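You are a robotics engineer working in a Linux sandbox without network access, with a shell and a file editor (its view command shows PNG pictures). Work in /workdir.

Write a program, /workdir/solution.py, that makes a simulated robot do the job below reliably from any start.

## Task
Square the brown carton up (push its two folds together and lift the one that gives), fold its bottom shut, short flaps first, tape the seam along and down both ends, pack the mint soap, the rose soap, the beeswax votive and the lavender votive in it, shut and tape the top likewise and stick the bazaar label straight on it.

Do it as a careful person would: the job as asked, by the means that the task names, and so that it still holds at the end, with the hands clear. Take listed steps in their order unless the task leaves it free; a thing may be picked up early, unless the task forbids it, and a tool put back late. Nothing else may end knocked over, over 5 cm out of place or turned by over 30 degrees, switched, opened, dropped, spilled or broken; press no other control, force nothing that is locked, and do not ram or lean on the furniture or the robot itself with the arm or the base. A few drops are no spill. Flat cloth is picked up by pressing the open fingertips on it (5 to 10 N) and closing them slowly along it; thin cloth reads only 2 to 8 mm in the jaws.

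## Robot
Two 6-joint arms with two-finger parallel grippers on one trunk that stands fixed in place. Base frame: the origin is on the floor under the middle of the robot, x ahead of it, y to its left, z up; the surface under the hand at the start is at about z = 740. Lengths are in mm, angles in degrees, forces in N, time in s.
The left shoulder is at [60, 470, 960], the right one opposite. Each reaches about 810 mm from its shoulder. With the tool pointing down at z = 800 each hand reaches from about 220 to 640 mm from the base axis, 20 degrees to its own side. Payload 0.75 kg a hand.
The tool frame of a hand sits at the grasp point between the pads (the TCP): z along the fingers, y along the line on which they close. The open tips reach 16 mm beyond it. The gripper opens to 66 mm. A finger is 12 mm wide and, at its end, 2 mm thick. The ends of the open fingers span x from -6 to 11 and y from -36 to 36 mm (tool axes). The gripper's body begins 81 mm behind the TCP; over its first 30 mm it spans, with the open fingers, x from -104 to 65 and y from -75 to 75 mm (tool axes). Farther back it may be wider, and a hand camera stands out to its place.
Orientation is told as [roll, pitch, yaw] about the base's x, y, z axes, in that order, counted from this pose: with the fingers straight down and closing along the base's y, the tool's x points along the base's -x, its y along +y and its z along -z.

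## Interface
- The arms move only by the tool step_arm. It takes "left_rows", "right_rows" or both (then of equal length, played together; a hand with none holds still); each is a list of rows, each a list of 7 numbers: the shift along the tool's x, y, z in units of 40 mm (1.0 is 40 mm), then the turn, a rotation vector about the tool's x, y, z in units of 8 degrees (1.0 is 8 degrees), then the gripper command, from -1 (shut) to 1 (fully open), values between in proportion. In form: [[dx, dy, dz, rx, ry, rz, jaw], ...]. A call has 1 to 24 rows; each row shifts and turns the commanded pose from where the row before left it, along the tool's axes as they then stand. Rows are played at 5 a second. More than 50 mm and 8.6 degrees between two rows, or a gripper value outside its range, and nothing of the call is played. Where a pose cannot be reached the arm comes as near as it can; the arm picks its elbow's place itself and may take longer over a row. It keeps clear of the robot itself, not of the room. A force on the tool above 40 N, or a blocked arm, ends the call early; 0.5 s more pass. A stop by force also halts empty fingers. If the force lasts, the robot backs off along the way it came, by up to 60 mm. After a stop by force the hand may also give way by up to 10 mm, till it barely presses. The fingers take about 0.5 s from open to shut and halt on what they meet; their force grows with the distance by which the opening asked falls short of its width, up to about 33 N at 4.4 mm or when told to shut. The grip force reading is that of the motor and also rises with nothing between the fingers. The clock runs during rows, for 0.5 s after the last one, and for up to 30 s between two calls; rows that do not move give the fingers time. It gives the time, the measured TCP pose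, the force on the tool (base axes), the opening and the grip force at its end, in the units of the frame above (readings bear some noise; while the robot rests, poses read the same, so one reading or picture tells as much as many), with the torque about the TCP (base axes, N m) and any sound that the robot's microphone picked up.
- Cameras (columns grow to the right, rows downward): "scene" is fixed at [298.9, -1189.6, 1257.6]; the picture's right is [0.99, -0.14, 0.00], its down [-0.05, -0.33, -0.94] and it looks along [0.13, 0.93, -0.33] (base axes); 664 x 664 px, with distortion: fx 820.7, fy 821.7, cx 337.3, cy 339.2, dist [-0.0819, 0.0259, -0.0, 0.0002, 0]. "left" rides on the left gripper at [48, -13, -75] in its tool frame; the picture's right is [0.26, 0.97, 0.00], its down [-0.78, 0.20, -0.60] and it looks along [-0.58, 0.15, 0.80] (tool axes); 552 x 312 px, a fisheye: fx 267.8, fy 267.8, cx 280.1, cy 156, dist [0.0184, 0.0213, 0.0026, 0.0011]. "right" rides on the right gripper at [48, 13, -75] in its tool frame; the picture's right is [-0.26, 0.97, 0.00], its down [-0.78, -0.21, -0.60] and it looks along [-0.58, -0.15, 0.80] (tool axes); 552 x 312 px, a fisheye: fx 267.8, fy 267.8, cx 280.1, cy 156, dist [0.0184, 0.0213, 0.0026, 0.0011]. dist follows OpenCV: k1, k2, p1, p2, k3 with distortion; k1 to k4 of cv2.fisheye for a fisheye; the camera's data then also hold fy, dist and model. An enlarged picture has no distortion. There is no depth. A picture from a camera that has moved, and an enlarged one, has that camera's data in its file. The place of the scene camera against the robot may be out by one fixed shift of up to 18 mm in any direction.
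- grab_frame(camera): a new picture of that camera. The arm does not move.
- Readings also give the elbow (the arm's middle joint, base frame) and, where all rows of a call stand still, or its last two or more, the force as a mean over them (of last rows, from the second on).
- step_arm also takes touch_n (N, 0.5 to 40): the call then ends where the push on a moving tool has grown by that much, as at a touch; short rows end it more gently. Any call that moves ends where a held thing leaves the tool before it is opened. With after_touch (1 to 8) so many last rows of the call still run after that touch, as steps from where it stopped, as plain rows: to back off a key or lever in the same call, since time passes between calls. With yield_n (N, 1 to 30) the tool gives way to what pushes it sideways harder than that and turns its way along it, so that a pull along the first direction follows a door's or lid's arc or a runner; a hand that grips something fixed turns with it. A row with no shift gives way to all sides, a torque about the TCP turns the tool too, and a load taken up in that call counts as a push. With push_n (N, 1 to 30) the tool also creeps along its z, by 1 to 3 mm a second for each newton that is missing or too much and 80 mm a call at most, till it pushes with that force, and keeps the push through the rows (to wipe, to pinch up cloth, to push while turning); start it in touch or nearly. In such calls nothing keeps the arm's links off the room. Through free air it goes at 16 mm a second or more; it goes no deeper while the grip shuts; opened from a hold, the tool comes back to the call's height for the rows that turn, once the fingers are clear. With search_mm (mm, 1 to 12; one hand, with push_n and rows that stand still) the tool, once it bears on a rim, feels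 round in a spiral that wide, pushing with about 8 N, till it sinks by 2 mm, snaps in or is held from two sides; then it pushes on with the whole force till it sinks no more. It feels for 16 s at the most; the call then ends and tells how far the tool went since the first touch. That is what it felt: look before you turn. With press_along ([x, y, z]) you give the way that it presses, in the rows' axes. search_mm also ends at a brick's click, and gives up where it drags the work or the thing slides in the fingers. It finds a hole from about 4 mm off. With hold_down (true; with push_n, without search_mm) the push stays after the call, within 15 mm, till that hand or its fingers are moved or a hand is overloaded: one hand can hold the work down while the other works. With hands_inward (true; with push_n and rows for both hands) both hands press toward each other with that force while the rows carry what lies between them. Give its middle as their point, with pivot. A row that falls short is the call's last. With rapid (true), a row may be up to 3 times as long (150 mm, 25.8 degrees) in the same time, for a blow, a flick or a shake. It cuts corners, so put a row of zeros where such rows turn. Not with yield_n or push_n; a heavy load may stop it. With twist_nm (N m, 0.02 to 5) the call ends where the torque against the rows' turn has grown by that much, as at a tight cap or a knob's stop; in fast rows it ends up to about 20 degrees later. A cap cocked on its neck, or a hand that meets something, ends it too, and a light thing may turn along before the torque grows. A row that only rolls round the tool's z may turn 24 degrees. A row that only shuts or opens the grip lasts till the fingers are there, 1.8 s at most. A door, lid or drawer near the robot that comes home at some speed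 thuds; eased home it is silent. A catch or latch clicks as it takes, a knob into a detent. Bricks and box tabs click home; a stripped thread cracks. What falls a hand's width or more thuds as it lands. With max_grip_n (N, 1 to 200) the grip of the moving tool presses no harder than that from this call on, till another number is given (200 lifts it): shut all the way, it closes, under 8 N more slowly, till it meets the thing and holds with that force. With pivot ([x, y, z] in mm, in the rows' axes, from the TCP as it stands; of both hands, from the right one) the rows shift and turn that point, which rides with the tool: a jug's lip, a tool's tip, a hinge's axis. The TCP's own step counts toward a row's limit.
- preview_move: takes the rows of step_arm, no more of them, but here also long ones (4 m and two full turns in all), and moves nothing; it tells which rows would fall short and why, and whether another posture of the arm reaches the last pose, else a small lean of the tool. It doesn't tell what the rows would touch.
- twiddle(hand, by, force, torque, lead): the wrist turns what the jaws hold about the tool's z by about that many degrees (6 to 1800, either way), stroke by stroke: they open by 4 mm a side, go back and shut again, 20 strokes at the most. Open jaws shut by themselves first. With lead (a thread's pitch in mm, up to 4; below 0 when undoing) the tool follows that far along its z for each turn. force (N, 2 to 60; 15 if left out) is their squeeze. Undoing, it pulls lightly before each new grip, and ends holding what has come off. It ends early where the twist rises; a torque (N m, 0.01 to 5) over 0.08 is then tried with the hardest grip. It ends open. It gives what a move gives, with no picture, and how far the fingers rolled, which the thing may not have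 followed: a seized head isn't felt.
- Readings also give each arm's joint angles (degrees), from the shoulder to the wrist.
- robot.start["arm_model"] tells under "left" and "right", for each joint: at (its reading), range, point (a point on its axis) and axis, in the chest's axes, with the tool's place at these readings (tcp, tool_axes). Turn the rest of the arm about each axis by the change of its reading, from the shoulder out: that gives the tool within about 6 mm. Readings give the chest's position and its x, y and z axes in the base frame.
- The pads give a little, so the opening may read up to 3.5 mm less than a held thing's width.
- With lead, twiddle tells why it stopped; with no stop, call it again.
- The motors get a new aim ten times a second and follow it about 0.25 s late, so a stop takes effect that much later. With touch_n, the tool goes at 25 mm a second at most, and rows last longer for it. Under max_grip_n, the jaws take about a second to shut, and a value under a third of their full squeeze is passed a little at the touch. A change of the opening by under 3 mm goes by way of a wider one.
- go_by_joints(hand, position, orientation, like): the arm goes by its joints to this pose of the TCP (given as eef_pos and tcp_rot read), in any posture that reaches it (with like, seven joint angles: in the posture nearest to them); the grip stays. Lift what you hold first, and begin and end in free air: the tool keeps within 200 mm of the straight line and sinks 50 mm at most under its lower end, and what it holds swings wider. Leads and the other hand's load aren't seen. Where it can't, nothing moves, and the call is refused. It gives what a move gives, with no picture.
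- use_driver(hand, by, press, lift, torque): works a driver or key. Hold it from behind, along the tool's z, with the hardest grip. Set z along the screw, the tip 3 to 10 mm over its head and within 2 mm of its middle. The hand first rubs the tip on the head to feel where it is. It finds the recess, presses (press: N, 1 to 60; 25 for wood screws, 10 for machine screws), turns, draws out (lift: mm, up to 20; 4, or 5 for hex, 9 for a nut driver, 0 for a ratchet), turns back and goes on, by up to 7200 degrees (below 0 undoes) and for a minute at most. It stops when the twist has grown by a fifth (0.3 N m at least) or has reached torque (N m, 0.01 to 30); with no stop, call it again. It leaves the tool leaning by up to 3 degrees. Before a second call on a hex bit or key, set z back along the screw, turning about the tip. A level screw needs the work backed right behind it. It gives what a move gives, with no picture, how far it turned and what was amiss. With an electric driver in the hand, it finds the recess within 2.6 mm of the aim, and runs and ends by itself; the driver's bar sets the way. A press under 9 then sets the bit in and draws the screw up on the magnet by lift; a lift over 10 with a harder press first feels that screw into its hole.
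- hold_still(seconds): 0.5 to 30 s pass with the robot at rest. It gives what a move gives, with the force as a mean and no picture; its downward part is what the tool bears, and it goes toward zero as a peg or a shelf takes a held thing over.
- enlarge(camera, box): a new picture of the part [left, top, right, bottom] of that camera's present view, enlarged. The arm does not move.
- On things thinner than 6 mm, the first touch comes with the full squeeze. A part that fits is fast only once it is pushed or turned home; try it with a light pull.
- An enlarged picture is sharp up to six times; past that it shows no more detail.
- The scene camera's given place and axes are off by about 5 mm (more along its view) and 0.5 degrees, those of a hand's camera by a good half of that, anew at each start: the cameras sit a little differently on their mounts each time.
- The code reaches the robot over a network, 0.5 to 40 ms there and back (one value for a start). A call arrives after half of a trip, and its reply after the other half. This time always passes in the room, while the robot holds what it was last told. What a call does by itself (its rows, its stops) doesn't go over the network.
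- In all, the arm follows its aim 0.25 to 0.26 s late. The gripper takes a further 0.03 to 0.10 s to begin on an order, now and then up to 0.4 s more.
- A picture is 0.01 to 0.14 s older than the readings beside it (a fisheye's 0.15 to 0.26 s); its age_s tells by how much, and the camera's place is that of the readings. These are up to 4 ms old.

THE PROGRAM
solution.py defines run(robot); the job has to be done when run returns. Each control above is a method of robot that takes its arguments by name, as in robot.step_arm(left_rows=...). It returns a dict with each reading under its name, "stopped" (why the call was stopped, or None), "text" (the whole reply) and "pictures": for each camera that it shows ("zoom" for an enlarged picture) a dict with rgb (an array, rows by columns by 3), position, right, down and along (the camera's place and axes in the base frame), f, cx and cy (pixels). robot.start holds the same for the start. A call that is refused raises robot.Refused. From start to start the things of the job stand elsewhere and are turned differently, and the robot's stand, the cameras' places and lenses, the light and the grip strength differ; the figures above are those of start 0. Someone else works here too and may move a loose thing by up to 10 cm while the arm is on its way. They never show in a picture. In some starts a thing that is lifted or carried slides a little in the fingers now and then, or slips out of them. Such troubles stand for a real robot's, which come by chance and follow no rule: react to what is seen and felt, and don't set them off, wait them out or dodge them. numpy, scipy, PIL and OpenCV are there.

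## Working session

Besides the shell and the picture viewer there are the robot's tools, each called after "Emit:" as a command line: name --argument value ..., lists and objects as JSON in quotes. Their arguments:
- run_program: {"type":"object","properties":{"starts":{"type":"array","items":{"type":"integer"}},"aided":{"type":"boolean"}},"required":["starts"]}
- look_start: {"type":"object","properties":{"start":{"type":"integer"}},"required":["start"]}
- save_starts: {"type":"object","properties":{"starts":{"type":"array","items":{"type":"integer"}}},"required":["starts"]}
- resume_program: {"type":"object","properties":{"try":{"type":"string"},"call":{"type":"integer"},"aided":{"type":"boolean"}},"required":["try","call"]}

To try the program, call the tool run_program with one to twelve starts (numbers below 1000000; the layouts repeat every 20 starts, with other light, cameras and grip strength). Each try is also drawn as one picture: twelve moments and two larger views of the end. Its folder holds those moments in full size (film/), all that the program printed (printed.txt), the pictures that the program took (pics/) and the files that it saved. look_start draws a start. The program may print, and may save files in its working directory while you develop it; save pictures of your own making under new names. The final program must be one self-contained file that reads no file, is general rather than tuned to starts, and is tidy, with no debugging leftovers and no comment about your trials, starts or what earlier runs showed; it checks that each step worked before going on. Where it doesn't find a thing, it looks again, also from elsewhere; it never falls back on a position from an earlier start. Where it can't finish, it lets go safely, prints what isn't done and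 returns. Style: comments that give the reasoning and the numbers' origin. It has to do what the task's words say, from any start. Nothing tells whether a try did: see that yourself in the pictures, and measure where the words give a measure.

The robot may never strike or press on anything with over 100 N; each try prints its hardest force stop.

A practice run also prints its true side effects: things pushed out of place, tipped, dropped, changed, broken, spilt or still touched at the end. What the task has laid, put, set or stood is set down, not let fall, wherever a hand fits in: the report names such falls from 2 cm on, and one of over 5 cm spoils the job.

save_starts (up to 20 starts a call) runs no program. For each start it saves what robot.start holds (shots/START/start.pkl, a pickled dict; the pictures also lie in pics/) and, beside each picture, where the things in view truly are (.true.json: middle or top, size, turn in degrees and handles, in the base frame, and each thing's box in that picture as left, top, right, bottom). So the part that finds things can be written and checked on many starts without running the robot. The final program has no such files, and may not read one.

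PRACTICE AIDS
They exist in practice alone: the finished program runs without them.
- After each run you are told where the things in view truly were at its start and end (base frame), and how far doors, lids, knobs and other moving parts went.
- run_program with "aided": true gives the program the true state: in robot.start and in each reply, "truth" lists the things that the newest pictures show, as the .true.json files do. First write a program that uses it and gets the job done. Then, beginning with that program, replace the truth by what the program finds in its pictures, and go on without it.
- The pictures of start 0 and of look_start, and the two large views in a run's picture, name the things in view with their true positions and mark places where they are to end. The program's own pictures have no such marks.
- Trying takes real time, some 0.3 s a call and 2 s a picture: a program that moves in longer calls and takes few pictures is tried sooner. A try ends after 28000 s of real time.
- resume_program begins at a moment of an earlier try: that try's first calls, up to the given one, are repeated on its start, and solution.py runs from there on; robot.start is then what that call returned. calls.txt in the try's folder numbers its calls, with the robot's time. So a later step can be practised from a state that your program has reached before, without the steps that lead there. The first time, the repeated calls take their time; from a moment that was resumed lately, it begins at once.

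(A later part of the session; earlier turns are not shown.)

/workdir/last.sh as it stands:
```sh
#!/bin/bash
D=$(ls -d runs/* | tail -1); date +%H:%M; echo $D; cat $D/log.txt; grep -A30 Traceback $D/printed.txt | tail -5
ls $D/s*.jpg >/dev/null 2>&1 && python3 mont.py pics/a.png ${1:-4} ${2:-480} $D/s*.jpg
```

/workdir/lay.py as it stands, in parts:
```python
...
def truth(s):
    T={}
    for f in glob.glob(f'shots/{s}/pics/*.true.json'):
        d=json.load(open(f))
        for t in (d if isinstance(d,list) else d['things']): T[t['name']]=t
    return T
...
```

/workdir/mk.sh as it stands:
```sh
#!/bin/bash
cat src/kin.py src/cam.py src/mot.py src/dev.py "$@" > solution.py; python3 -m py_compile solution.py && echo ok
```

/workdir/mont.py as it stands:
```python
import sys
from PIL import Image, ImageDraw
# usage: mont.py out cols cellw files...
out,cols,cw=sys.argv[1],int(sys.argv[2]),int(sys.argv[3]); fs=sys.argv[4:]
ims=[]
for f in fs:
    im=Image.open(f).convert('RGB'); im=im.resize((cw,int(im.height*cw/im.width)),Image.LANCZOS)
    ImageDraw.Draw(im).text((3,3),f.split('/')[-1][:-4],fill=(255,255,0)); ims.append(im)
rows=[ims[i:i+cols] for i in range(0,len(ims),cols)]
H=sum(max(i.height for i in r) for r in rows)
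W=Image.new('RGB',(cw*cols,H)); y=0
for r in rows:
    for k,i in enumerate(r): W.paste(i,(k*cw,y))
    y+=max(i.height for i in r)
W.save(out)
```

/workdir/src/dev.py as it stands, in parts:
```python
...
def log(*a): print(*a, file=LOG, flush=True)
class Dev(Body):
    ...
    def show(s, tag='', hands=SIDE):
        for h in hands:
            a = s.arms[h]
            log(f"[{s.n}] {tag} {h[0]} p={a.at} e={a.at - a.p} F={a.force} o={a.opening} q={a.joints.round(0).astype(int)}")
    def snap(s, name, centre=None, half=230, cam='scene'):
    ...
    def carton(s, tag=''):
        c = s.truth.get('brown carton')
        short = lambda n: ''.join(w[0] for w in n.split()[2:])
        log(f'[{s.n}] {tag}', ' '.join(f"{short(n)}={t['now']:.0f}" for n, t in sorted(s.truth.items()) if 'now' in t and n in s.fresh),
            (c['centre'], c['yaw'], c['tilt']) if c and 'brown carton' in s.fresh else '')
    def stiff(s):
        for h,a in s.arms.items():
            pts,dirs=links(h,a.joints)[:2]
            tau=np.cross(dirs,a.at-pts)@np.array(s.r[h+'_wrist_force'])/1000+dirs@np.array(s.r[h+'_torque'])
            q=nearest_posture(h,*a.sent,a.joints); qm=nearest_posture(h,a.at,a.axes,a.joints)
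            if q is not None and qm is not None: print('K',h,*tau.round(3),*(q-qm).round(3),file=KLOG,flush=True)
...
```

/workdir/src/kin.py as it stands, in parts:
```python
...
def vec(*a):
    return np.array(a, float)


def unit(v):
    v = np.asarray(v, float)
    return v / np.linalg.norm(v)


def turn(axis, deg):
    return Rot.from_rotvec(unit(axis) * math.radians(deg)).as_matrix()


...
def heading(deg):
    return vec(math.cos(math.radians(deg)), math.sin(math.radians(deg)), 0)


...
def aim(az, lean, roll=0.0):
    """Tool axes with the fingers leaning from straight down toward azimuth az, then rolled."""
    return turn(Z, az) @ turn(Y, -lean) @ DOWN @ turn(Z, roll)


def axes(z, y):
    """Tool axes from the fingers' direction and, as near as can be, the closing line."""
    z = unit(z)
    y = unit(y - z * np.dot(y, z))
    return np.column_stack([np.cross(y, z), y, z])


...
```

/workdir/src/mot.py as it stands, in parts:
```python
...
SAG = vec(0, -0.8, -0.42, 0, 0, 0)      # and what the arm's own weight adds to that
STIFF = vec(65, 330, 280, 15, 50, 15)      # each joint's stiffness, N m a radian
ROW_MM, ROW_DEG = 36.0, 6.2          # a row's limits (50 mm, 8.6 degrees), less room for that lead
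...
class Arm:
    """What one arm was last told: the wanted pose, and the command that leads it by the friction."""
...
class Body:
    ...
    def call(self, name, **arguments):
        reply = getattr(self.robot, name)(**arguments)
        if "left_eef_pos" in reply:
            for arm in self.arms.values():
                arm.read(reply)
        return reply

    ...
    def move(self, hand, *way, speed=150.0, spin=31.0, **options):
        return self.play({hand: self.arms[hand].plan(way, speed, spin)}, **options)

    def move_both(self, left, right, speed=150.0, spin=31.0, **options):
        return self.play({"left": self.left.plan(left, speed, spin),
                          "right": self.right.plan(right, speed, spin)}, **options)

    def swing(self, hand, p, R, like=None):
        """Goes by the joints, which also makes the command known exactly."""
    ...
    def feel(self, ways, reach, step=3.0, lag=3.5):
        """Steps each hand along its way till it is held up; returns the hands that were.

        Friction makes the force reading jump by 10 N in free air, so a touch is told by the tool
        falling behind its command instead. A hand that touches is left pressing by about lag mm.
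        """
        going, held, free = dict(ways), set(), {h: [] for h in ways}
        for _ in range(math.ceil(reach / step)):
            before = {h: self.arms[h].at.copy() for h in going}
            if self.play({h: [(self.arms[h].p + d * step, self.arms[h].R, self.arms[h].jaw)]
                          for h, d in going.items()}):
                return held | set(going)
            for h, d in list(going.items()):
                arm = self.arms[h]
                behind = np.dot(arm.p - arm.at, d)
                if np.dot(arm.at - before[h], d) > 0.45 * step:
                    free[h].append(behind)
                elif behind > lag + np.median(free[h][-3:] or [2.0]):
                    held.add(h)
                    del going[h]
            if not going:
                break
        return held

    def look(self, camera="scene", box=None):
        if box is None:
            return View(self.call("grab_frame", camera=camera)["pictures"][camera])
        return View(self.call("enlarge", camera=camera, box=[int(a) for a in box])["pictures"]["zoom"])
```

```bash
cd /workdir && sed -i 's/free\[h\]\[-3:\] or \[2.0\]/free[h][-3:] or [7.0]/' src/mot.py && cat > exp.py <<'E'
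def run(robot):
    b=Dev(robot); L,Rr=b.left,b.right
    az=b.truth['brown carton inside']['yaw']; u=heading(az); w=vec(-u[1],u[0],0)
    F=np.array(b.truth['brown carton back wall']['centre'])-u*260; F[2]=740
    C=lambda a,bb,z: F+u*a+w*bb+Z*z
    RL=aim(az,32,-90); RR=aim(az+180,32,90)
    tcp=lambda tip,R: tip-R[:,2]*16
    b.move_both([(None,None,0)],[(None,None,0)])
    b.swing('left',tcp(C(-10,0,70),RL),RL); b.swing('right',tcp(C(392,0,70),RR),RR)
    b.move_both([(tcp(C(-10,0,14),RL),)],[(tcp(C(392,0,14),RR),)])
    b.feel({'left':-Z,'right':-Z},30,step=2,lag=2)
    zl,zr=L.at[2],Rr.at[2]; log('table',zl,zr)
    at=lambda p,z: vec(p[0],p[1],z)
    pr=Rr.p.copy()
    for hr in (7,9,5):
        L.push=Rr.push=np.zeros(3)
        b.move('right',(at(pr,zr+hr+5),),(at(pr,zr+hr),),speed=40)
        b.show('hover')
        if not b.feel({'right':-u},60,step=4,lag=3): return b.snap('t',C(185,0,40),260)
        Rr.p=at(Rr.at,Rr.p[2])
        def push(f,dz=0):
            d=unit(Rr.p+Z*dz-L.p); L.push=d*f; Rr.push=-d*f
            b.move_both([(L.p,),(L.p,)],[(Rr.p+Z*dz,),(Rr.p+Z*dz,)],speed=30); b.show((f,dz)); b.stiff(); b.look('right'); b.carton()
        push(5); b.snap('r',C(360,0,10),45); push(5,25); push(12); push(20); b.snap('r',C(360,0,30),60); 
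        b.snap('l',C(-10,0,10),60)
        push(5,-25)
        L.push=Rr.push=np.zeros(3)
        b.move_both([(L.p,)],[(at(pr,zr+7),)],speed=50)
E
./mk.sh exp.py
```

```text
ok
```

Emit:
run_program --starts '[13]' --aided true

```text
start 13: the program ran to its end; ended at 60 s after 88 calls; force stops 0; side effects: none; picture: runs/016_start13/film.png
truly, at the start (base frame, mm): brown carton middle [460.0, -50.0, 742.0], turned -90.0 degrees; mint soap middle [413.0, 246.0, 753.0], turned -174.0 degrees; brown carton inside top [415.0, -50.0, 818.0], turned -90.0 degrees; rose soap middle [516.0, 263.0, 753.0], turned -86.0 degrees; beeswax votive middle [401.0, 97.0, 758.0], turned 82.0 degrees; lavender votive middle [643.0, 102.0, 758.0], turned 173.0 degrees; bazaar label middle [625.0, 220.0, 815.0], turned -90.0 degrees; brown carton front bottom flap middle [371.0, -50.0, 742.0], turned to 0.0 degrees (shut 90.0, open 0.0); brown carton left bottom flap middle [375.0, -15.0, 748.0], turned to 0.0 degrees (shut 90.0, open 0.0); brown carton back bottom flap middle [371.0, -200.0, 751.0], turned to 0.0 degrees (shut 90.0, open 0.0); brown carton left wall middle [460.0, -15.0, 748.0], turned to 2.0 degrees (shut 90.0, open 0.0); brown carton back wall middle [460.0, -200.0, 751.0], turned to 178.0 degrees (shut 90.0, open 0.0); brown carton right bottom flap middle [375.0, -235.0, 744.0], turned to -0.0 degrees (shut 90.0, open 0.0); label feeder middle [651.0, 220.0, 777.0], turned -90.0 degrees; brown carton right wall middle [460.0, -235.0, 744.0], turned to 2.0 degrees (shut 90.0, open 0.0); brown carton left top flap middle [545.0, -15.0, 748.0], turned to 0.0 degrees (shut 90.0, open 0.0)
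truly, at the end (base frame, mm): brown carton middle [460.0, -20.0, 742.0], turned -89.0 degrees; mint soap middle [413.0, 246.0, 753.0], turned -174.0 degrees; brown carton inside top [416.0, -21.0, 818.0], turned -89.0 degrees; rose soap middle [516.0, 263.0, 753.0], turned -86.0 degrees; beeswax votive middle [399.0, 109.0, 758.0], turned 87.0 degrees; lavender votive middle [643.0, 102.0, 758.0], turned 173.0 degrees; bazaar label middle [625.0, 220.0, 815.0], turned -90.0 degrees; brown carton left wall middle [460.0, 15.0, 748.0], turned to 2.0 degrees (shut 90.0, open 0.0); brown carton left top flap middle [545.0, 16.0, 748.0], turned to 0.0 degrees (shut 90.0, open 0.0); red tape gun middle [504.0, -451.0, 769.0], turned 10.0 degrees; brown carton front top flap middle [549.0, -19.0, 742.0], turned to 0.0 degrees (shut 90.0, open 0.0); brown carton left bottom flap middle [375.0, 14.0, 748.0], turned to 0.0 degrees (shut 90.0, open 0.0); brown carton right wall middle [463.0, -205.0, 744.0], turned to 2.0 degrees (shut 90.0, open 0.0); brown carton front bottom flap middle [372.0, -21.0, 742.0], turned to 0.0 degrees (shut 90.0, open 0.0); brown carton right bottom flap middle [378.0, -206.0, 744.0], turned to 0.0 degrees (shut 90.0, open 0.0); brown carton right top flap middle [548.0, -204.0, 744.0], turned to 0.0 degrees (shut 90.0, open 0.0)
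truly, parts that move: brown carton front bottom flap turns from 90 (shut) to 0 (open) degrees: 0 at the start, 0 to 0 on the way, 0 at the end; brown carton left bottom flap turns from 90 (shut) to 0 (open) degrees: 0 at the start, 0 to 0 on the way, 0 at the end; brown carton back bottom flap turns from 90 (shut) to 0 (open) degrees: 0 at the start, 0 to 0 on the way, 0 at the end; brown carton left wall turns from 90 (shut) to 0 (open) degrees: 2 at the start, 2 to 12 on the way, 2 at the end; brown carton back wall turns from 90 (shut) to 0 (open) degrees: 178 at the start, 168 to 178 on the way, 178 at the end; brown carton right bottom flap turns from 90 (shut) to 0 (open) degrees: -0 at the start, -0 to -0 on the way, 0 at the end; brown carton right wall turns from 90 (shut) to 0 (open) degrees: 2 at the start, 2 to 12 on the way, 2 at the end; brown carton left top flap turns from 90 (shut) to 0 (open) degrees: 0 at the start, 0 to 0 on the way, 0 at the end
```

```bash
cd /workdir && ./last.sh 3 500
```

```text
18:08
runs/016_start13
[14] feel left True [460.7  78.8 749.4] lag [-1.5 -0.6 -0.7 -1.4 -0.6 -2.1 -1.8 -1.8 -0.1  1.8] F [-7.3  5.5  7.8]
[14] feel right True [ 460.9 -340.4  751.2] lag [ 0.2  0.1 -0.8 -0.5 -0.1 -0.5  0.   0.   1.8  3.6] F [-13.2  -2.4  15.1]
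table 749.4 751.2
[15] hover l p=[460.7  78.7 749.4] e=[0.7 0.2 1.8] F=[-8.5  7.6 11.6] o=0.1 q=[35 48 82 44 38  2]
[15] hover r p=[ 460.8 -341.4  757.2] e=[ 0.8 -0.9 -1. ] F=[-1.4 -0.6  2.4] o=0.2 q=[  3  36 108  48  45 -34]
[25] feel right True [ 463.3 -306.9  758. ] lag [0.2 0.3 0.  0.6 0.5 2.  1.8 1.9 2.7 6.4] F [-7.  -3.7  4.8]
[26] (5, 0) l p=[463.5  78.2 749.6] e=[ 3.5 -0.3  2. ] F=[-3.3  9.6  3.9] o=0.1 q=[35 49 82 46 38  2]
[26] (5, 0) r p=[ 464.5 -306.6  759.4] e=[1.2 0.3 1.2] F=[-7.9 -7.3  3.7] o=0.2 q=[  8  36 106  50  44 -30]
[27]  btf=0 bw=178 ftf=0 lbf=0 ltf=0 lw=2 rbf=-0 rtf=-0 rw=2 ([461.0, -38.0, 742.0], -90.0, 0)
[29] (5, 25) l p=[463.5  77.9 749.6] e=[ 3.5 -0.6  2. ] F=[-3.9  8.7  3.2] o=0.1 q=[35 49 82 46 38  2]
[29] (5, 25) r p=[ 463.9 -305.9  782.7] e=[ 0.6  1.  -0.5] F=[ 7.4 -4.2 -6.9] o=0.2 q=[  8  33 107  48  46 -27]
[30]  btf=0 bw=178 ftf=0 lbf=0 ltf=0 lw=2 rbf=-0 rtf=-0 rw=2 ([461.0, -38.0, 749.0], -90.0, 4)
[31] (12, 0) l p=[465.6  76.2 751.1] e=[ 5.6 -2.3  3.5] F=[-4.9 18.7  5.3] o=0.1 q=[35 49 82 48 38  2]
[31] (12, 0) r p=[ 464.8 -305.4  784.5] e=[1.5 1.5 1.3] F=[  6.3 -14.8  -3.9] o=0.2 q=[  8  33 107  49  47 -27]
[32]  btf=0 bw=168 ftf=0 lbf=0 ltf=0 lw=12 rbf=-0 rtf=-0 rw=12 ([462.0, -40.0, 742.0], -90.0, 0)
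  [33] STOP stopped in row 2 (left hand): the arm was blocked; the commanded pose is no [472.1  78.1 753.4] [ 468.4 -305.8  789.7]
[33] (20, 0) l p=[472.1  78.1 753.4] e=[0. 0. 0.] F=[ 2.4  0.8 -1.7] o=0.1 q=[34 49 82 50 38  1]
[33] (20, 0) r p=[ 468.4 -305.8  789.7] e=[0. 0. 0.] F=[-0.2 -1.3 -0.3] o=0.2 q=[  7  32 107  50  47 -27]
[34]  btf=0 bw=174 ftf=0 lbf=0 ltf=0 lw=6 rbf=-0 rtf=-0 rw=6 ([468.0, -38.0, 750.0], -91.0, 3)
[37] (5, -25) l p=[473.1  79.7 753.5] e=[1.  1.6 0.1] F=[4.9 3.8 0.6] o=0.1 q=[34 49 82 51 38  1]
[37] (5, -25) r p=[ 470.2 -305.3  765.6] e=[1.8 0.5 0.9] F=[-7.  -8.5  4. ] o=0.2 q=[  7  36 106  54  46 -31]
[38]  btf=0 bw=174 ftf=0 lbf=0 ltf=0 lw=5 rbf=-0 rtf=-0 rw=5 ([469.0, -36.0, 743.0], -91.0, 1)
[40] hover l p=[470.3  78.5 752.4] e=[-1.8  0.4 -1. ] F=[ 5.3 -3.6 -4.5] o=0.1 q=[34 49 82 50 37  1]
[40] hover r p=[ 459.2 -339.5  758.8] e=[-0.8  1.  -1.4] F=[-0.7  0.9  3. ] o=0.2 q=[  2  36 109  53  46 -36]
[49] feel right True [ 461.3 -306.5  759. ] lag [-0.9 -1.2 -2.  -1.9 -1.9 -1.9 -1.3 -0.5  2. ] F [-6.5 -2.3  3.5]
[50] (5, 0) l p=[472.4  79.7 754. ] e=[0.3 1.6 0.6] F=[ 1.3  6.7 -0.6] o=0.1 q=[34 49 82 51 37  1]
[50] (5, 0) r p=[ 461.7 -305.7  759.9] e=[ 0.4  0.8 -0.3] F=[-8.3 -7.4  3.8] o=0.2 q=[  7  36 108  55  44 -33]
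[51]  btf=0 bw=178 ftf=0 lbf=0 ltf=0 lw=2 rbf=-0 rtf=-0 rw=2 ([467.0, -36.0, 743.0], -92.0, 1)
[53] (5, 25) l p=[455.2  60.9 755.2] e=[-16.9 -17.2   1.8] F=[ 2.  -1.4 -3. ] o=0.1 q=[36 49 82 52 37  1]
[53] (5, 25) r p=[ 455.5 -288.9  785.4] e=[-5.8 17.6  0.2] F=[ 7.9  1.5 -7.6] o=0.2 q=[  9  33 109  54  46 -29]
[54]  bbf=0 btf=0 bw=178 lbf=0 ltf=0 lw=2 rbf=0 rtf=0 rw=2 ([458.0, -57.0, 742.0], -87.0, 0)
[55] (12, 0) l p=[436.9  37.7 759.7] e=[-35.2 -40.4   6.3] F=[-1.2  1.3 -3.5] o=0.1 q=[39 49 82 54 38  2]
[55] (12, 0) r p=[ 449.2 -268.7  790. ] e=[-12.1  37.8   4.8] F=[ 8.9  1.8 -5.7] o=0.2 q=[ 11  32 109  56  47 -29]
[56]  bbf=0 btf=0 bw=178 lbf=0 ltf=0 lw=2 rbf=0 rtf=0 rw=2 ([458.0, -57.0, 742.0], -87.0, 0)
[57] (20, 0) l p=[417.4  12.  767.1] e=[-54.7 -66.1  13.7] F=[-1.3  0.5 -3.7] o=0.1 q=[42 49 82 57 38  1]
[57] (20, 0) r p=[ 438.8 -244.   795.1] e=[-22.5  62.5   9.9] F=[ 4.1  1.8 -4.9] o=0.2 q=[ 14  32 109  58  48 -28]
[58]  bbf=0 bw=178 fbf=0 lbf=0 ltf=0 lw=2 rbf=0 rtf=0 rw=2 ([458.0, -57.0, 742.0], -87.0, 0)
[61] (5, -25) l p=[460.4  60.5 758.4] e=[-11.7 -17.6   5. ] F=[ 5.8 -3.7 -4. ] o=0.1 q=[36 49 82 52 37  1]
[61] (5, -25) r p=[ 457.  -290.1  763. ] e=[-4.3 16.4  2.8] F=[-6.3 -1.8  5.2] o=0.2 q=[  9  36 108  56  45 -33]
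[62]  bbf=0 btf=0 bw=178 lbf=0 ltf=0 lw=2 rbf=0 rtf=0 rw=2 ([457.0, -57.0, 742.0], -87.0, 0)
[64] hover l p=[472.3  78.  755.9] e=[ 0.2 -0.1  2.5] F=[ 4.7 -2.8 -2.3] o=0.1 q=[34 49 82 50 38  1]
[64] hover r p=[ 460.2 -339.9  755.4] e=[ 0.2  0.6 -0.8] F=[-0.9 -0.3  3.3] o=0.2 q=[  2  36 109  53  45 -36]
[74] feel right True [ 461.1 -305.4  754.9] lag [-1.2 -0.1 -0.8 -0.6 -1.3 -0.6 -0.7 -0.4  1.8  4.9] F [-6.2 -3.   3.6]
[75] (5, 0) l p=[457.1  60.6 757.8] e=[-15.  -17.5   4.4] F=[-0.5  0.  -0.8] o=0.1 q=[36 48 82 52 38  1]
[75] (5, 0) r p=[ 457.6 -290.9  758.4] e=[-3.5 14.5  2.2] F=[-3.6 -1.1  1.7] o=0.2 q=[  9  37 108  56  44 -34]
[76]  bw=178 fbf=0 ftf=0 lbf=0 ltf=0 lw=2 rbf=0 rtf=0 rw=2 ([461.0, -21.0, 742.0], -90.0, 0)
[78] (5, 25) l p=[457.5  60.7 758.1] e=[-14.6 -17.4   4.7] F=[-0.6  0.4 -1.6] o=0.1 q=[36 48 82 52 38  2]
[78] (5, 25) r p=[ 456.2 -290.7  781.6] e=[-4.9 14.7  0.4] F=[ 8.5  1.  -7.3] o=0.2 q=[  9  33 109  54  46 -30]
[79]  bw=178 fbf=0 ftf=0 lbf=0 ltf=0 lw=2 rbf=0 rtf=0 rw=2 ([461.0, -20.0, 742.0], -90.0, 0)
[80] (12, 0) l p=[438.5  37.5 762.1] e=[-33.6 -40.6   8.7] F=[-2.1  1.7 -3. ] o=0.1 q=[39 48 82 54 38  1]
[80] (12, 0) r p=[ 448.8 -268.2  785.6] e=[-12.3  37.2   4.4] F=[ 8.5  2.5 -6. ] o=0.2 q=[ 11  33 109  56  47 -29]
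[81]  bw=178 fbf=0 ftf=0 lbf=0 ltf=0 lw=2 rbf=0 rtf=0 rw=2 ([461.0, -20.0, 742.0], -90.0, 0)
[82] (20, 0) l p=[415.2  12.7 766.9] e=[-56.9 -65.4  13.5] F=[-1.7  1.  -3.8] o=0.1 q=[42 48 82 58 38  1]
[82] (20, 0) r p=[ 440.  -243.7  791.4] e=[-21.1  61.7  10.2] F=[ 6.1  1.3 -6. ] o=0.2 q=[ 14  33 109  59  48 -29]
[83]  bbf=0 bw=178 fbf=0 lbf=0 ltf=0 lw=2 rbf=0 rtf=0 rw=2 ([461.0, -20.0, 742.0], -90.0, 0)
[86] (5, -25) l p=[461.   60.6 760.4] e=[-11.1 -17.5   7. ] F=[ 3.8 -2.7 -0.1] o=0.1 q=[36 48 82 52 37  1]
[86] (5, -25) r p=[ 457.9 -289.   759.7] e=[-3.2 16.4  3.5] F=[-8.4 -3.4  7.9] o=0.2 q=[  9  37 108  57  45 -33]
[87]  bw=178 fbf=0 ftf=0 lbf=0 ltf=0 lw=2 rbf=0 rtf=0 rw=2 ([461.0, -20.0, 744.0], -89.0, 1)
```

```bash
cd /workdir
cat runs/01[3-6]*/k.txt | python3 -c "
import sys,numpy as np
np.set_printoptions(suppress=True,precision=2,linewidth=200)
A=np.array([[float(x) for x in l.split()[2:]]+[l.split()[1]=='left'] for l in sys.stdin])
for j in range(6):
  for h in(1,0):
    B=A[A[:,12]==h]; t,e=B[:,j],np.radians(B[:,6+j]); ok=np.abs(e)<.3
    c=np.polyfit(e[ok],t[ok],1); print(j,h,'K',c[0].round(1),'off deg',np.degrees(-c[1]/c[0]).round(2),'res',np.std(t[ok]-np.polyval(c,e[ok])).round(2),'range',t.min(),t.max(), np.degrees(e).min().round(2),np.degrees(e).max().round(2))
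"; ls runs/016_start13
```

```text
0 1 K -83.3 off deg 0.08 res 0.88 range -5.601 2.361 -0.46 4.7
0 0 K -71.4 off deg -0.29 res 0.64 range -6.828 0.619 -0.35 4.6
1 1 K -64.1 off deg -0.75 res 1.3 range -3.338 2.921 -2.06 -0.18
1 0 K -40.0 off deg 0.25 res 0.89 range -1.46 2.566 -1.81 0.48
2 1 K -204.0 off deg -0.26 res 1.44 range -4.376 3.697 -1.24 0.39
2 0 K -120.3 off deg -0.73 res 1.34 range -3.017 2.862 -1.27 0.28
3 1 K -35.5 off deg -0.02 res 0.23 range -1.862 0.299 -0.51 1.86
3 0 K -48.7 off deg -0.07 res 0.3 range -2.152 0.365 -0.35 2.46
4 1 K -45.9 off deg 0.23 res 1.33 range -1.969 2.578 -0.9 0.39
4 0 K -103.0 off deg -0.43 res 1.02 range -2.939 1.794 -0.78 1.07
5 1 K -0.8 off deg -4.46 res 0.07 range -0.219 0.077 -1.26 0.73
5 0 K 0.8 off deg 4.03 res 0.07 range -0.267 0.056 -0.49 1.13
calls.txt
film
film.png
k.txt
log.txt
pics
printed.txt
s028_r.jpg
s035_r.jpg
s036_l.jpg
s052_r.jpg
s059_r.jpg
s060_l.jpg
s077_r.jpg
s084_r.jpg
s085_l.jpg
solution.py
```

```bash
cd /workdir && D=runs/016_start13 && python3 mont.py pics/a.png 3 500 $D/s028_r.jpg $D/s035_r.jpg $D/s036_l.jpg; grep -n -m3 -A12 "blocked" $D/calls.txt | cut -c1-300 | head -30
```

```text
(no output)
```

View /workdir/pics/a.png

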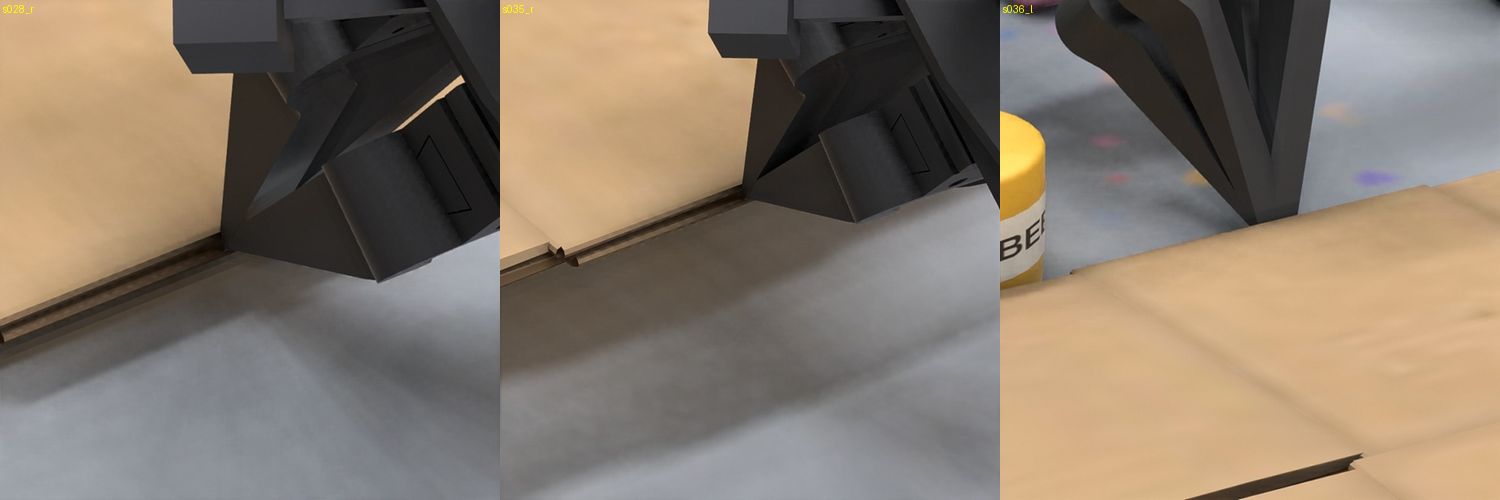

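```bash
cd /workdir && sed -i 's/STIFF = vec(65, 330, 280, 15, 50, 15)/STIFF = vec(72, 330, 280, 40, 80, 20)/' src/mot.py && cat > exp.py <<'E'
def run(robot):
    b=Dev(robot); L,Rr=b.left,b.right
    az=b.truth['brown carton inside']['yaw']; u=heading(az); w=vec(-u[1],u[0],0)
    F=np.array(b.truth['brown carton back wall']['centre'])-u*260; F[2]=740
    C=lambda a,bb,z: F+u*a+w*bb+Z*z
    RL=aim(az,45,-90); RR=aim(az+180,32,90)
    tcp=lambda tip,R: tip-R[:,2]*16
    b.move_both([(None,None,0)],[(None,None,0)])
    b.swing('left',tcp(C(0,0,70),RL),RL); b.swing('right',tcp(C(392,0,70),RR),RR)
    b.move_both([(tcp(C(0,0,24),RL),)],[(tcp(C(392,0,14),RR),)])
    b.feel({'right':-Z},30,step=2,lag=2)
    zr=Rr.at[2]
    at=lambda p,z: vec(p[0],p[1],z)
    b.move('right',(at(Rr.p,zr+12),),(at(Rr.p,zr+7),),speed=40)
    b.move('left',(tcp(C(-8,0,14),RL),))
    b.feel({'left':-Z},30,step=2,lag=2)
    if not b.feel({'right':-u},60,step=4,lag=3): return b.snap('t',C(185,0,40),260)
    Rr.p=at(Rr.at,Rr.p[2]); P0=Rr.p.copy()
    arc=lambda t: P0+u*150*(math.cos(math.radians(t))-1)+Z*150*(math.sin(math.radians(t))-.035)
    def push(f,*ts):
        d=unit(arc(ts[-1])-L.p); L.push=d*f*.7; Rr.push=-d*f
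        b.move_both([(L.p,),(L.p,)],[(arc(t),) for t in ts]+[(arc(ts[-1]),)],speed=60); b.show((f,ts[-1])); b.look('right'); b.carton()
    push(5,2); push(5,12); push(13,12); push(3,20,30); push(1,40,50,60); push(0,70,80,90)
    b.snap('t',C(150,0,70),260)
    for top in (90,105,120):
        push(0,*np.linspace(80,top,4))
        b.snap('t',C(150,0,70),260); b.carton()
        b.move('right',(Rr.p+u*120,),speed=60); b.snap('t',C(150,0,70),260); b.carton('released')
        b.call('hold_still',seconds=5); b.look('right'); b.carton('later')
        a=b.truth['brown carton right wall']['now']
        b.move('right',(arc(a)+u*30,),(arc(a),),*[(arc(t),) for t in np.linspace(a,80,4)],speed=60)
E
./mk.sh exp.py
```

```text
ok
```

Emit:
run_program --starts '[13]' --aided true

```text
start 13: the program ran to its end; ended at 82 s after 70 calls; force stops 0; side effects: bazaar carton back is still touched; bazaar label is still touched; picture: runs/017_start13/film.png
truly, at the start (base frame, mm): brown carton middle [460.0, -50.0, 742.0], turned -90.0 degrees; mint soap middle [413.0, 246.0, 753.0], turned -174.0 degrees; brown carton inside top [415.0, -50.0, 818.0], turned -90.0 degrees; rose soap middle [516.0, 263.0, 753.0], turned -86.0 degrees; beeswax votive middle [401.0, 97.0, 758.0], turned 82.0 degrees; lavender votive middle [643.0, 102.0, 758.0], turned 173.0 degrees; bazaar label middle [625.0, 220.0, 815.0], turned -90.0 degrees; brown carton front bottom flap middle [371.0, -50.0, 742.0], turned to 0.0 degrees (shut 90.0, open 0.0); brown carton left bottom flap middle [375.0, -15.0, 748.0], turned to 0.0 degrees (shut 90.0, open 0.0); brown carton back bottom flap middle [371.0, -200.0, 751.0], turned to 0.0 degrees (shut 90.0, open 0.0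); brown carton left wall middle [460.0, -15.0, 748.0], turned to 2.0 degrees (shut 90.0, open 0.0); brown carton back wall middle [460.0, -200.0, 751.0], turned to 178.0 degrees (shut 90.0, open 0.0); brown carton right bottom flap middle [375.0, -235.0, 744.0], turned to -0.0 degrees (shut 90.0, open 0.0); label feeder middle [651.0, 220.0, 777.0], turned -90.0 degrees; brown carton right wall middle [460.0, -235.0, 744.0], turned to 2.0 degrees (shut 90.0, open 0.0); brown carton left top flap middle [545.0, -15.0, 748.0], turned to 0.0 degrees (shut 90.0, open 0.0)
truly, at the end (base frame, mm): brown carton middle [452.0, -118.0, 742.0], turned -86.0 degrees; mint soap middle [413.0, 246.0, 753.0], turned -174.0 degrees; rose soap middle [516.0, 263.0, 753.0], turned -86.0 degrees; beeswax votive middle [401.0, 101.0, 758.0], turned 81.0 degrees; bazaar label middle [625.0, 220.0, 815.0], turned -90.0 degrees; brown carton back wall middle [453.0, -132.0, 895.0], turned to 95.2 degrees (shut 90.0, open 0.0); brown carton back top flap middle [542.0, -125.0, 895.0], turned to 0.0 degrees (shut 90.0, open 0.0); brown carton right wall middle [461.0, -236.0, 818.0], turned to 84.8 degrees (shut 90.0, open 0.0); brown carton back bottom flap middle [364.0, -138.0, 895.0], turned to 0.0 degrees (shut 90.0, open 0.0); brown carton left wall middle [444.0, -13.0, 819.0], turned to 84.8 degrees (shut 90.0, open 0.0); brown carton left top flap middle [529.0, -7.0, 819.0], turned to 0.0 degrees (shut 90.0, open 0.0); brown carton right top flap middle [546.0, -230.0, 818.0], turned to -0.0 degrees (shut 90.0, open 0.0); brown carton right bottom flap middle [377.0, -243.0, 818.0], turned to 0.0 degrees (shut 90.0, open 0.0); brown carton left bottom flap middle [359.0,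 -20.0, 819.0], turned to 0.0 degrees (shut 90.0, open 0.0); brown carton front top flap middle [541.0, -111.0, 742.0], turned to 0.2 degrees (shut 90.0, open 0.0); brown carton front bottom flap middle [363.0, -125.0, 742.0], turned to 0.4 degrees (shut 90.0, open 0.0)
truly, parts that move: brown carton front bottom flap turns from 90 (shut) to 0 (open) degrees: 0 at the start, 0 to 0.4 on the way, 0.4 at the end; brown carton left bottom flap turns from 90 (shut) to 0 (open) degrees: 0 at the start, 0 to 0 on the way, 0 at the end; brown carton back bottom flap turns from 90 (shut) to 0 (open) degrees: 0 at the start, 0 to 0 on the way, 0 at the end; brown carton left wall turns from 90 (shut) to 0 (open) degrees: 2 at the start, 2 to 133.7 on the way, 84.8 at the end; brown carton back wall turns from 90 (shut) to 0 (open) degrees: 178 at the start, 46.3 to 178 on the way, 95.2 at the end; brown carton right bottom flap turns from 90 (shut) to 0 (open) degrees: -0 at the start, -0 to -0 on the way, 0 at the end; brown carton right wall turns from 90 (shut) to 0 (open) degrees: 2 at the start, 2 to 133.7 on the way, 84.8 at the end; brown carton left top flap turns from 90 (shut) to 0 (open) degrees: 0 at the start, 0 to 0 on the way, 0 at the end
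```

```bash
cd /workdir && ./last.sh 4 420
```

```text
18:13
runs/017_start13
[14] feel right True [ 461.7 -341.1  751.2] lag [-0.3  0.4  1.1  0.  -0.5 -0.1 -0.4  0.1  1.7  3.6] F [-11.9  -3.4  14.4]
[23] feel left True [460.9  78.3 752.6] lag [-2.2 -3.4 -2.5 -1.6 -1.4 -0.   1.3] F [-5.3  3.2  6.1]
[33] feel right True [ 462.5 -306.1  758.2] lag [ 1.   0.5  0.8 -0.3  0.4  1.5  1.9  1.8  2.7  5.6] F [-6.9 -4.   3.9]
[34] (5, 2) l p=[461.4  77.9 752.2] e=[ 1.4 -1.4  0.9] F=[-4.3  5.   5.3] o=0.1 q=[ 32  49  87  71  39 -25]
[34] (5, 2) r p=[ 463.3 -306.2  758.1] e=[ 0.8 -0.2 -0.1] F=[-6.5 -6.   3.5] o=0.2 q=[  8  36 106  49  44 -30]
[35]  btf=0 bw=178 ftf=0 lbf=0 ltf=0 lw=2 rbf=-0 rtf=-0 rw=2 ([461.0, -37.0, 742.0], -90.0, 0)
[36] (5, 12) l p=[461.5  77.9 751.9] e=[ 1.5 -1.4  0.6] F=[-4.9  5.8  5.1] o=0.1 q=[ 32  49  87  71  39 -25]
[36] (5, 12) r p=[ 462.8 -305.   782.9] e=[ 0.3 -2.2 -1.2] F=[ 7.5 -3.8 -6.9] o=0.2 q=[  8  33 107  47  46 -26]
[37]  btf=0 bw=178 ftf=0 lbf=0 ltf=0 lw=2 rbf=-0 rtf=-0 rw=2 ([461.0, -37.0, 750.0], -90.0, 4)
[38] (13, 12) l p=[461.5  78.1 751.7] e=[ 1.5 -1.2  0.4] F=[-5.7 11.9  3.9] o=0.1 q=[ 32  49  87  71  39 -25]
[38] (13, 12) r p=[ 462.  -302.5  783.7] e=[-0.5  0.3 -0.4] F=[  7.3 -12.4   0.8] o=0.2 q=[  9  33 107  47  46 -26]
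[39]  btf=0 bw=168 ftf=0 lbf=0 ltf=0 lw=12 rbf=-0 rtf=-0 rw=12 ([460.0, -37.0, 742.0], -91.0, 0)
[40] (3, 30) l p=[461.5  78.5 751.1] e=[ 1.5 -0.8 -0.2] F=[-6.6  6.4  5.8] o=0.1 q=[ 32  49  87  71  39 -26]
[40] (3, 30) r p=[ 466.9 -297.1  826.1] e=[  4.4 -11.1  -1.9] F=[-0.7 -7.5 -5.6] o=0.2 q=[ 10  27 105  43  50 -18]
[41]  btf=0 bw=172 ftf=0 lbf=0 ltf=0 lw=8 rbf=-0 rtf=-0 rw=8 ([462.0, -36.0, 757.0], -90.0, 8)
[42] (1, 60) l p=[460.8  79.4 750.8] e=[ 0.8  0.1 -0.5] F=[-7.6  4.6  7. ] o=0.1 q=[ 32  49  87  70  39 -26]
[42] (1, 60) r p=[ 465.4 -237.   880.5] e=[ 2.9 -5.9 -2.4] F=[ 0.3 -2.7 -5.7] o=0.2 q=[18 23 99 38 54 -4]
[43]  btf=0 bw=123 ftf=0 lbf=0 ltf=0 lw=57 rbf=-0 rtf=-0 rw=57 ([461.0, -37.0, 742.0], -90.0, 0)
[44] (0, 90) l p=[460.9  79.3 750.8] e=[ 0.9 -0.  -0.5] F=[-7.7  4.4  7.1] o=0.1 q=[ 32  49  87  70  39 -26]
[44] (0, 90) r p=[ 467.6 -160.5  904.4] e=[ 5.1 -4.4  1.4] F=[-7.8 -5.8  3.3] o=0.2 q=[27 26 90 36 54  8]
[45]  btf=0 bw=91 ftf=0 lbf=0 ltf=0 lw=89 rbf=-0 rtf=-0 rw=89 ([462.0, -38.0, 743.0], -90.0, 1)
[47] (0, np.float64(90.0)) l p=[460.9  79.1 750.8] e=[ 0.9 -0.2 -0.5] F=[-5.6  4.3  6.6] o=0.1 q=[ 32  49  87  70  39 -26]
[47] (0, np.float64(90.0)) r p=[ 467.5 -160.4  904.4] e=[ 5.  -4.3  1.4] F=[-6.8 -6.3  3.7] o=0.2 q=[27 26 90 36 54  8]
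[48]  btf=0 bw=91 ftf=0 lbf=0 ltf=0 lw=89 rbf=-0 rtf=-0 rw=89 ([462.0, -38.0, 743.0], -90.0, 1)
[49]  btf=0 bw=91 ftf=0 lbf=0 ltf=0 lw=89 rbf=-0 rtf=-0 rw=89 ([462.0, -38.0, 743.0], -90.0, 1)
[51] released btf=0 bw=146 fbf=0 ftf=0 lbf=0 ltf=0 lw=34 rtf=-0 rw=34 ([460.0, -38.0, 742.0], -90.0, 0)
[53] later btf=0 bw=146 fbf=0 ftf=0 lbf=0 ltf=0 lw=34 rtf=-0 rw=34 ([460.0, -38.0, 742.0], -90.0, 0)
[55] (0, np.float64(105.0)) l p=[461.4  78.3 750.9] e=[ 1.4 -1.  -0.4] F=[-6.2  3.6  5.4] o=0.1 q=[ 32  49  87  71  39 -26]
[55] (0, np.float64(105.0)) r p=[ 476.2 -134.4  896.9] e=[ 13.7 -17.1  -0.9] F=[ -7.1 -10.5   3.6] o=0.2 q=[29 30 85 34 53 13]
[56]  bbf=0 btf=0 bw=68 lbf=0 ltf=0 lw=112 rbf=-0 rtf=-0 rw=112 ([467.0, -65.0, 746.0], -88.0, 2)
[57]  bbf=0 btf=0 bw=68 lbf=0 ltf=0 lw=112 rbf=-0 rtf=-0 rw=112 ([467.0, -65.0, 746.0], -88.0, 2)
[59] released bbf=0 btf=0 bw=112 lbf=0 ltf=0 lw=68 rbf=-0 rtf=-0 rw=68 ([459.0, -64.0, 742.0], -90.0, 0)
[61] later bbf=0 btf=0 bw=112 lbf=0 ltf=0 lw=68 rbf=-0 rtf=-0 rw=68 ([459.0, -64.0, 742.0], -90.0, 0)
[63] (0, np.float64(120.0)) l p=[461.2  78.3 750.9] e=[ 1.2 -1.  -0.4] F=[-3.8  2.   5. ] o=0.1 q=[ 32  49  87  71  40 -26]
[63] (0, np.float64(120.0)) r p=[467.5 -86.1 882.7] e=[ 5.  -5.  -0.2] F=[-8.5 -8.6  3.7] o=0.2 q=[35 34 79 33 52 17]
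[64]  bbf=0 btf=0 bw=46 lbf=0 ltf=0 lw=134 rbf=0 rtf=-0 rw=134 ([457.0, -95.0, 755.0], -90.0, 7)
[65]  bbf=0 btf=0 bw=46 lbf=0 ltf=0 lw=134 rbf=0 rtf=-0 rw=134 ([457.0, -95.0, 755.0], -90.0, 7)
[67] released bbf=0 btf=0 bw=58 ftf=0 ltf=0 lw=122 rbf=0 rtf=-0 rw=122 ([454.0, -198.0, 742.0], -91.0, 0)
[69] later bbf=0 btf=0 bw=58 ftf=0 ltf=0 lw=122 rbf=0 rtf=-0 rw=122 ([453.0, -198.0, 742.0], -91.0, 0)
```

View /workdir/pics/a.png

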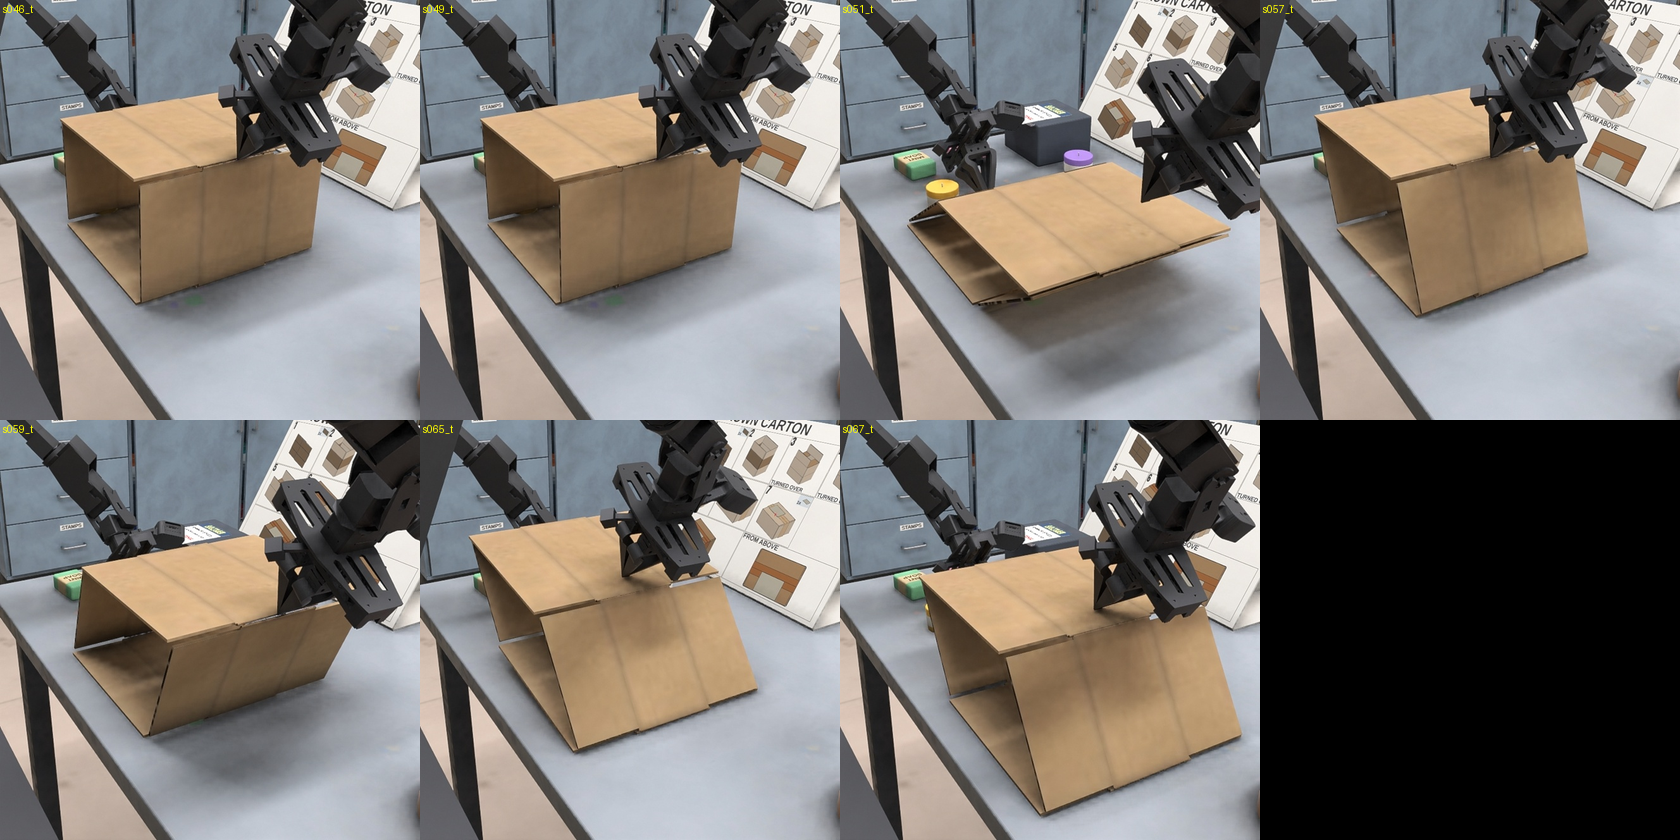

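```bash
cd /workdir
ls runs/00[5-9]*/*.jpg runs/00[2-9]*/pics | head -120 | tr '\n' ' '
```

```text
runs/006_start0/s006_a.jpg runs/006_start0/s008_b.jpg runs/006_start0/s010_t10.jpg runs/006_start0/s012_t20.jpg runs/006_start0/s014_t40.jpg runs/006_start0/s016_t60.jpg runs/006_start0/s018_t80.jpg runs/006_start0/s020_t95.jpg runs/006_start0/s022_t110.jpg runs/006_start0/s024_rel.jpg runs/006_start0/s026_rel5.jpg runs/007_start0/s009_a.jpg runs/007_start0/s011_b.jpg runs/007_start0/s013_t10.jpg runs/007_start0/s017_t40.jpg runs/007_start0/s021_t80.jpg runs/007_start0/s025_t110.jpg runs/007_start0/s027_rel.jpg runs/007_start0/s029_rel5.jpg runs/009_start0/s013_b.jpg runs/009_start0/s015_t10.jpg runs/009_start0/s019_t40.jpg runs/009_start0/s021_t60.jpg runs/009_start0/s023_t80.jpg runs/009_start0/s027_t110.jpg runs/009_start0/s029_rel.jpg runs/009_start0/s031_rel5.jpg  runs/002_start0/pics: 000_left.json 000_left.png 000_right.json 000_right.png 000_scene.json 000_scene.png 001_zoom.json 001_zoom.png 002_zoom.json 002_zoom.png 003_zoom.json 003_zoom.png 004_zoom.json 004_zoom.png 005_zoom.json 005_zoom.png 006_zoom.json 006_zoom.png 008_right.json 008_right.png 009_zoom.json 009_zoom.png  runs/003_start0/pics: 000_left.json 000_left.png 000_right.json 000_right.png 000_scene.json 000_scene.png  runs/004_start0/pics: 000_left.json 000_left.png 000_right.json 000_right.png 000_scene.json 000_scene.png 011_right.json 011_right.png 013_right.json 013_right.png 014_zoom.json 014_zoom.png  runs/005_start0/pics: 000_left.json 000_left.png 000_right.json 000_right.png 000_scene.json 000_scene.png 071_right.json 071_right.png 072_scene.json 072_scene.png 075_right.json 075_right.png 076_scene.json 076_scene.png 079_right.json 079_right.png 080_scene.json 080_scene.png 083_right.json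 083_right.png 084_scene.json 084_scene.png 087_right.json 087_right.png 088_scene.json 088_scene.png 091_right.json 091_right.png 092_scene.json 092_scene.png 095_right.json 095_right.png 096_scene.json 096_scene.png 099_left.json 099_left.png 100_scene.json 100_scene.png 103_left.json 103_left.png 104_scene.json 104_scene.png 107_left.json 107_left.png 108_scene.json 
```

```bash
cd /workdir && cat > exp.py <<'E'
def run(robot):
    b=Dev(robot); L,Rr=b.left,b.right
    G=vec(504,-451,769); yaw=10; g=heading(yaw); n=heading(yaw+90)
    P=lambda a,c,z: vec(G[0],G[1],0)+g*a+n*c+Z*z
    b.swing('right',P(0,0,930),aim(yaw,-15)); b.move('right',(Rr.p,)); b.snap('top',cam='right'); log(b.truth['red tape gun'])
    b.move('right',(P(70,0,880),)); b.snap('top',cam='right')
    b.move('right',(P(-55,-17,860),aim(yaw,0))); b.snap('top',cam='right')
    b.move('right',(P(-55,-17,763),),speed=80); b.snap('g',P(0,0,780),170)
    b.move('right',(None,None,0),(None,),(None,),(None,)); b.show('grip',['right'])
    b.move('right',(Rr.p+Z*60,),speed=60); b.show('lift',['right']); b.snap('g',P(0,0,830),170);log(b.truth['red tape gun']); b.snap('h',cam='right')
    b.move('right',(vec(400,-330,950),)); 
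    R=axes(Y,Z)
    R1=turn(X,90)@aim(0,0)
    b.move('right',(vec(400,-300,980),R1)); b.show('up',['right']); b.snap('side',Rr.at+X*60,190); log(b.truth['red tape gun']); b.snap('h',cam='right')
    b.snap('side',Rr.at+X*170,80)
    b.move('right',(vec(400,-300,980),turn(X,25)@aim(0,0))); b.snap('v',Rr.at+X*150,110)
    b.move('right',(vec(400,-330,980),turn(X,-25)@aim(0,0))); b.snap('v',Rr.at+X*150,110)
    b.move('right',(vec(400,-330,980),aim(-70,0))); b.snap('v',Rr.at+heading(-70)*150,110)
    b.move('right',(vec(400,-330,980),aim(-150,0))); b.snap('v',Rr.at+heading(-150)*150,110);log(b.truth['red tape gun'])
E
./mk.sh exp.py
```

```text
ok
```

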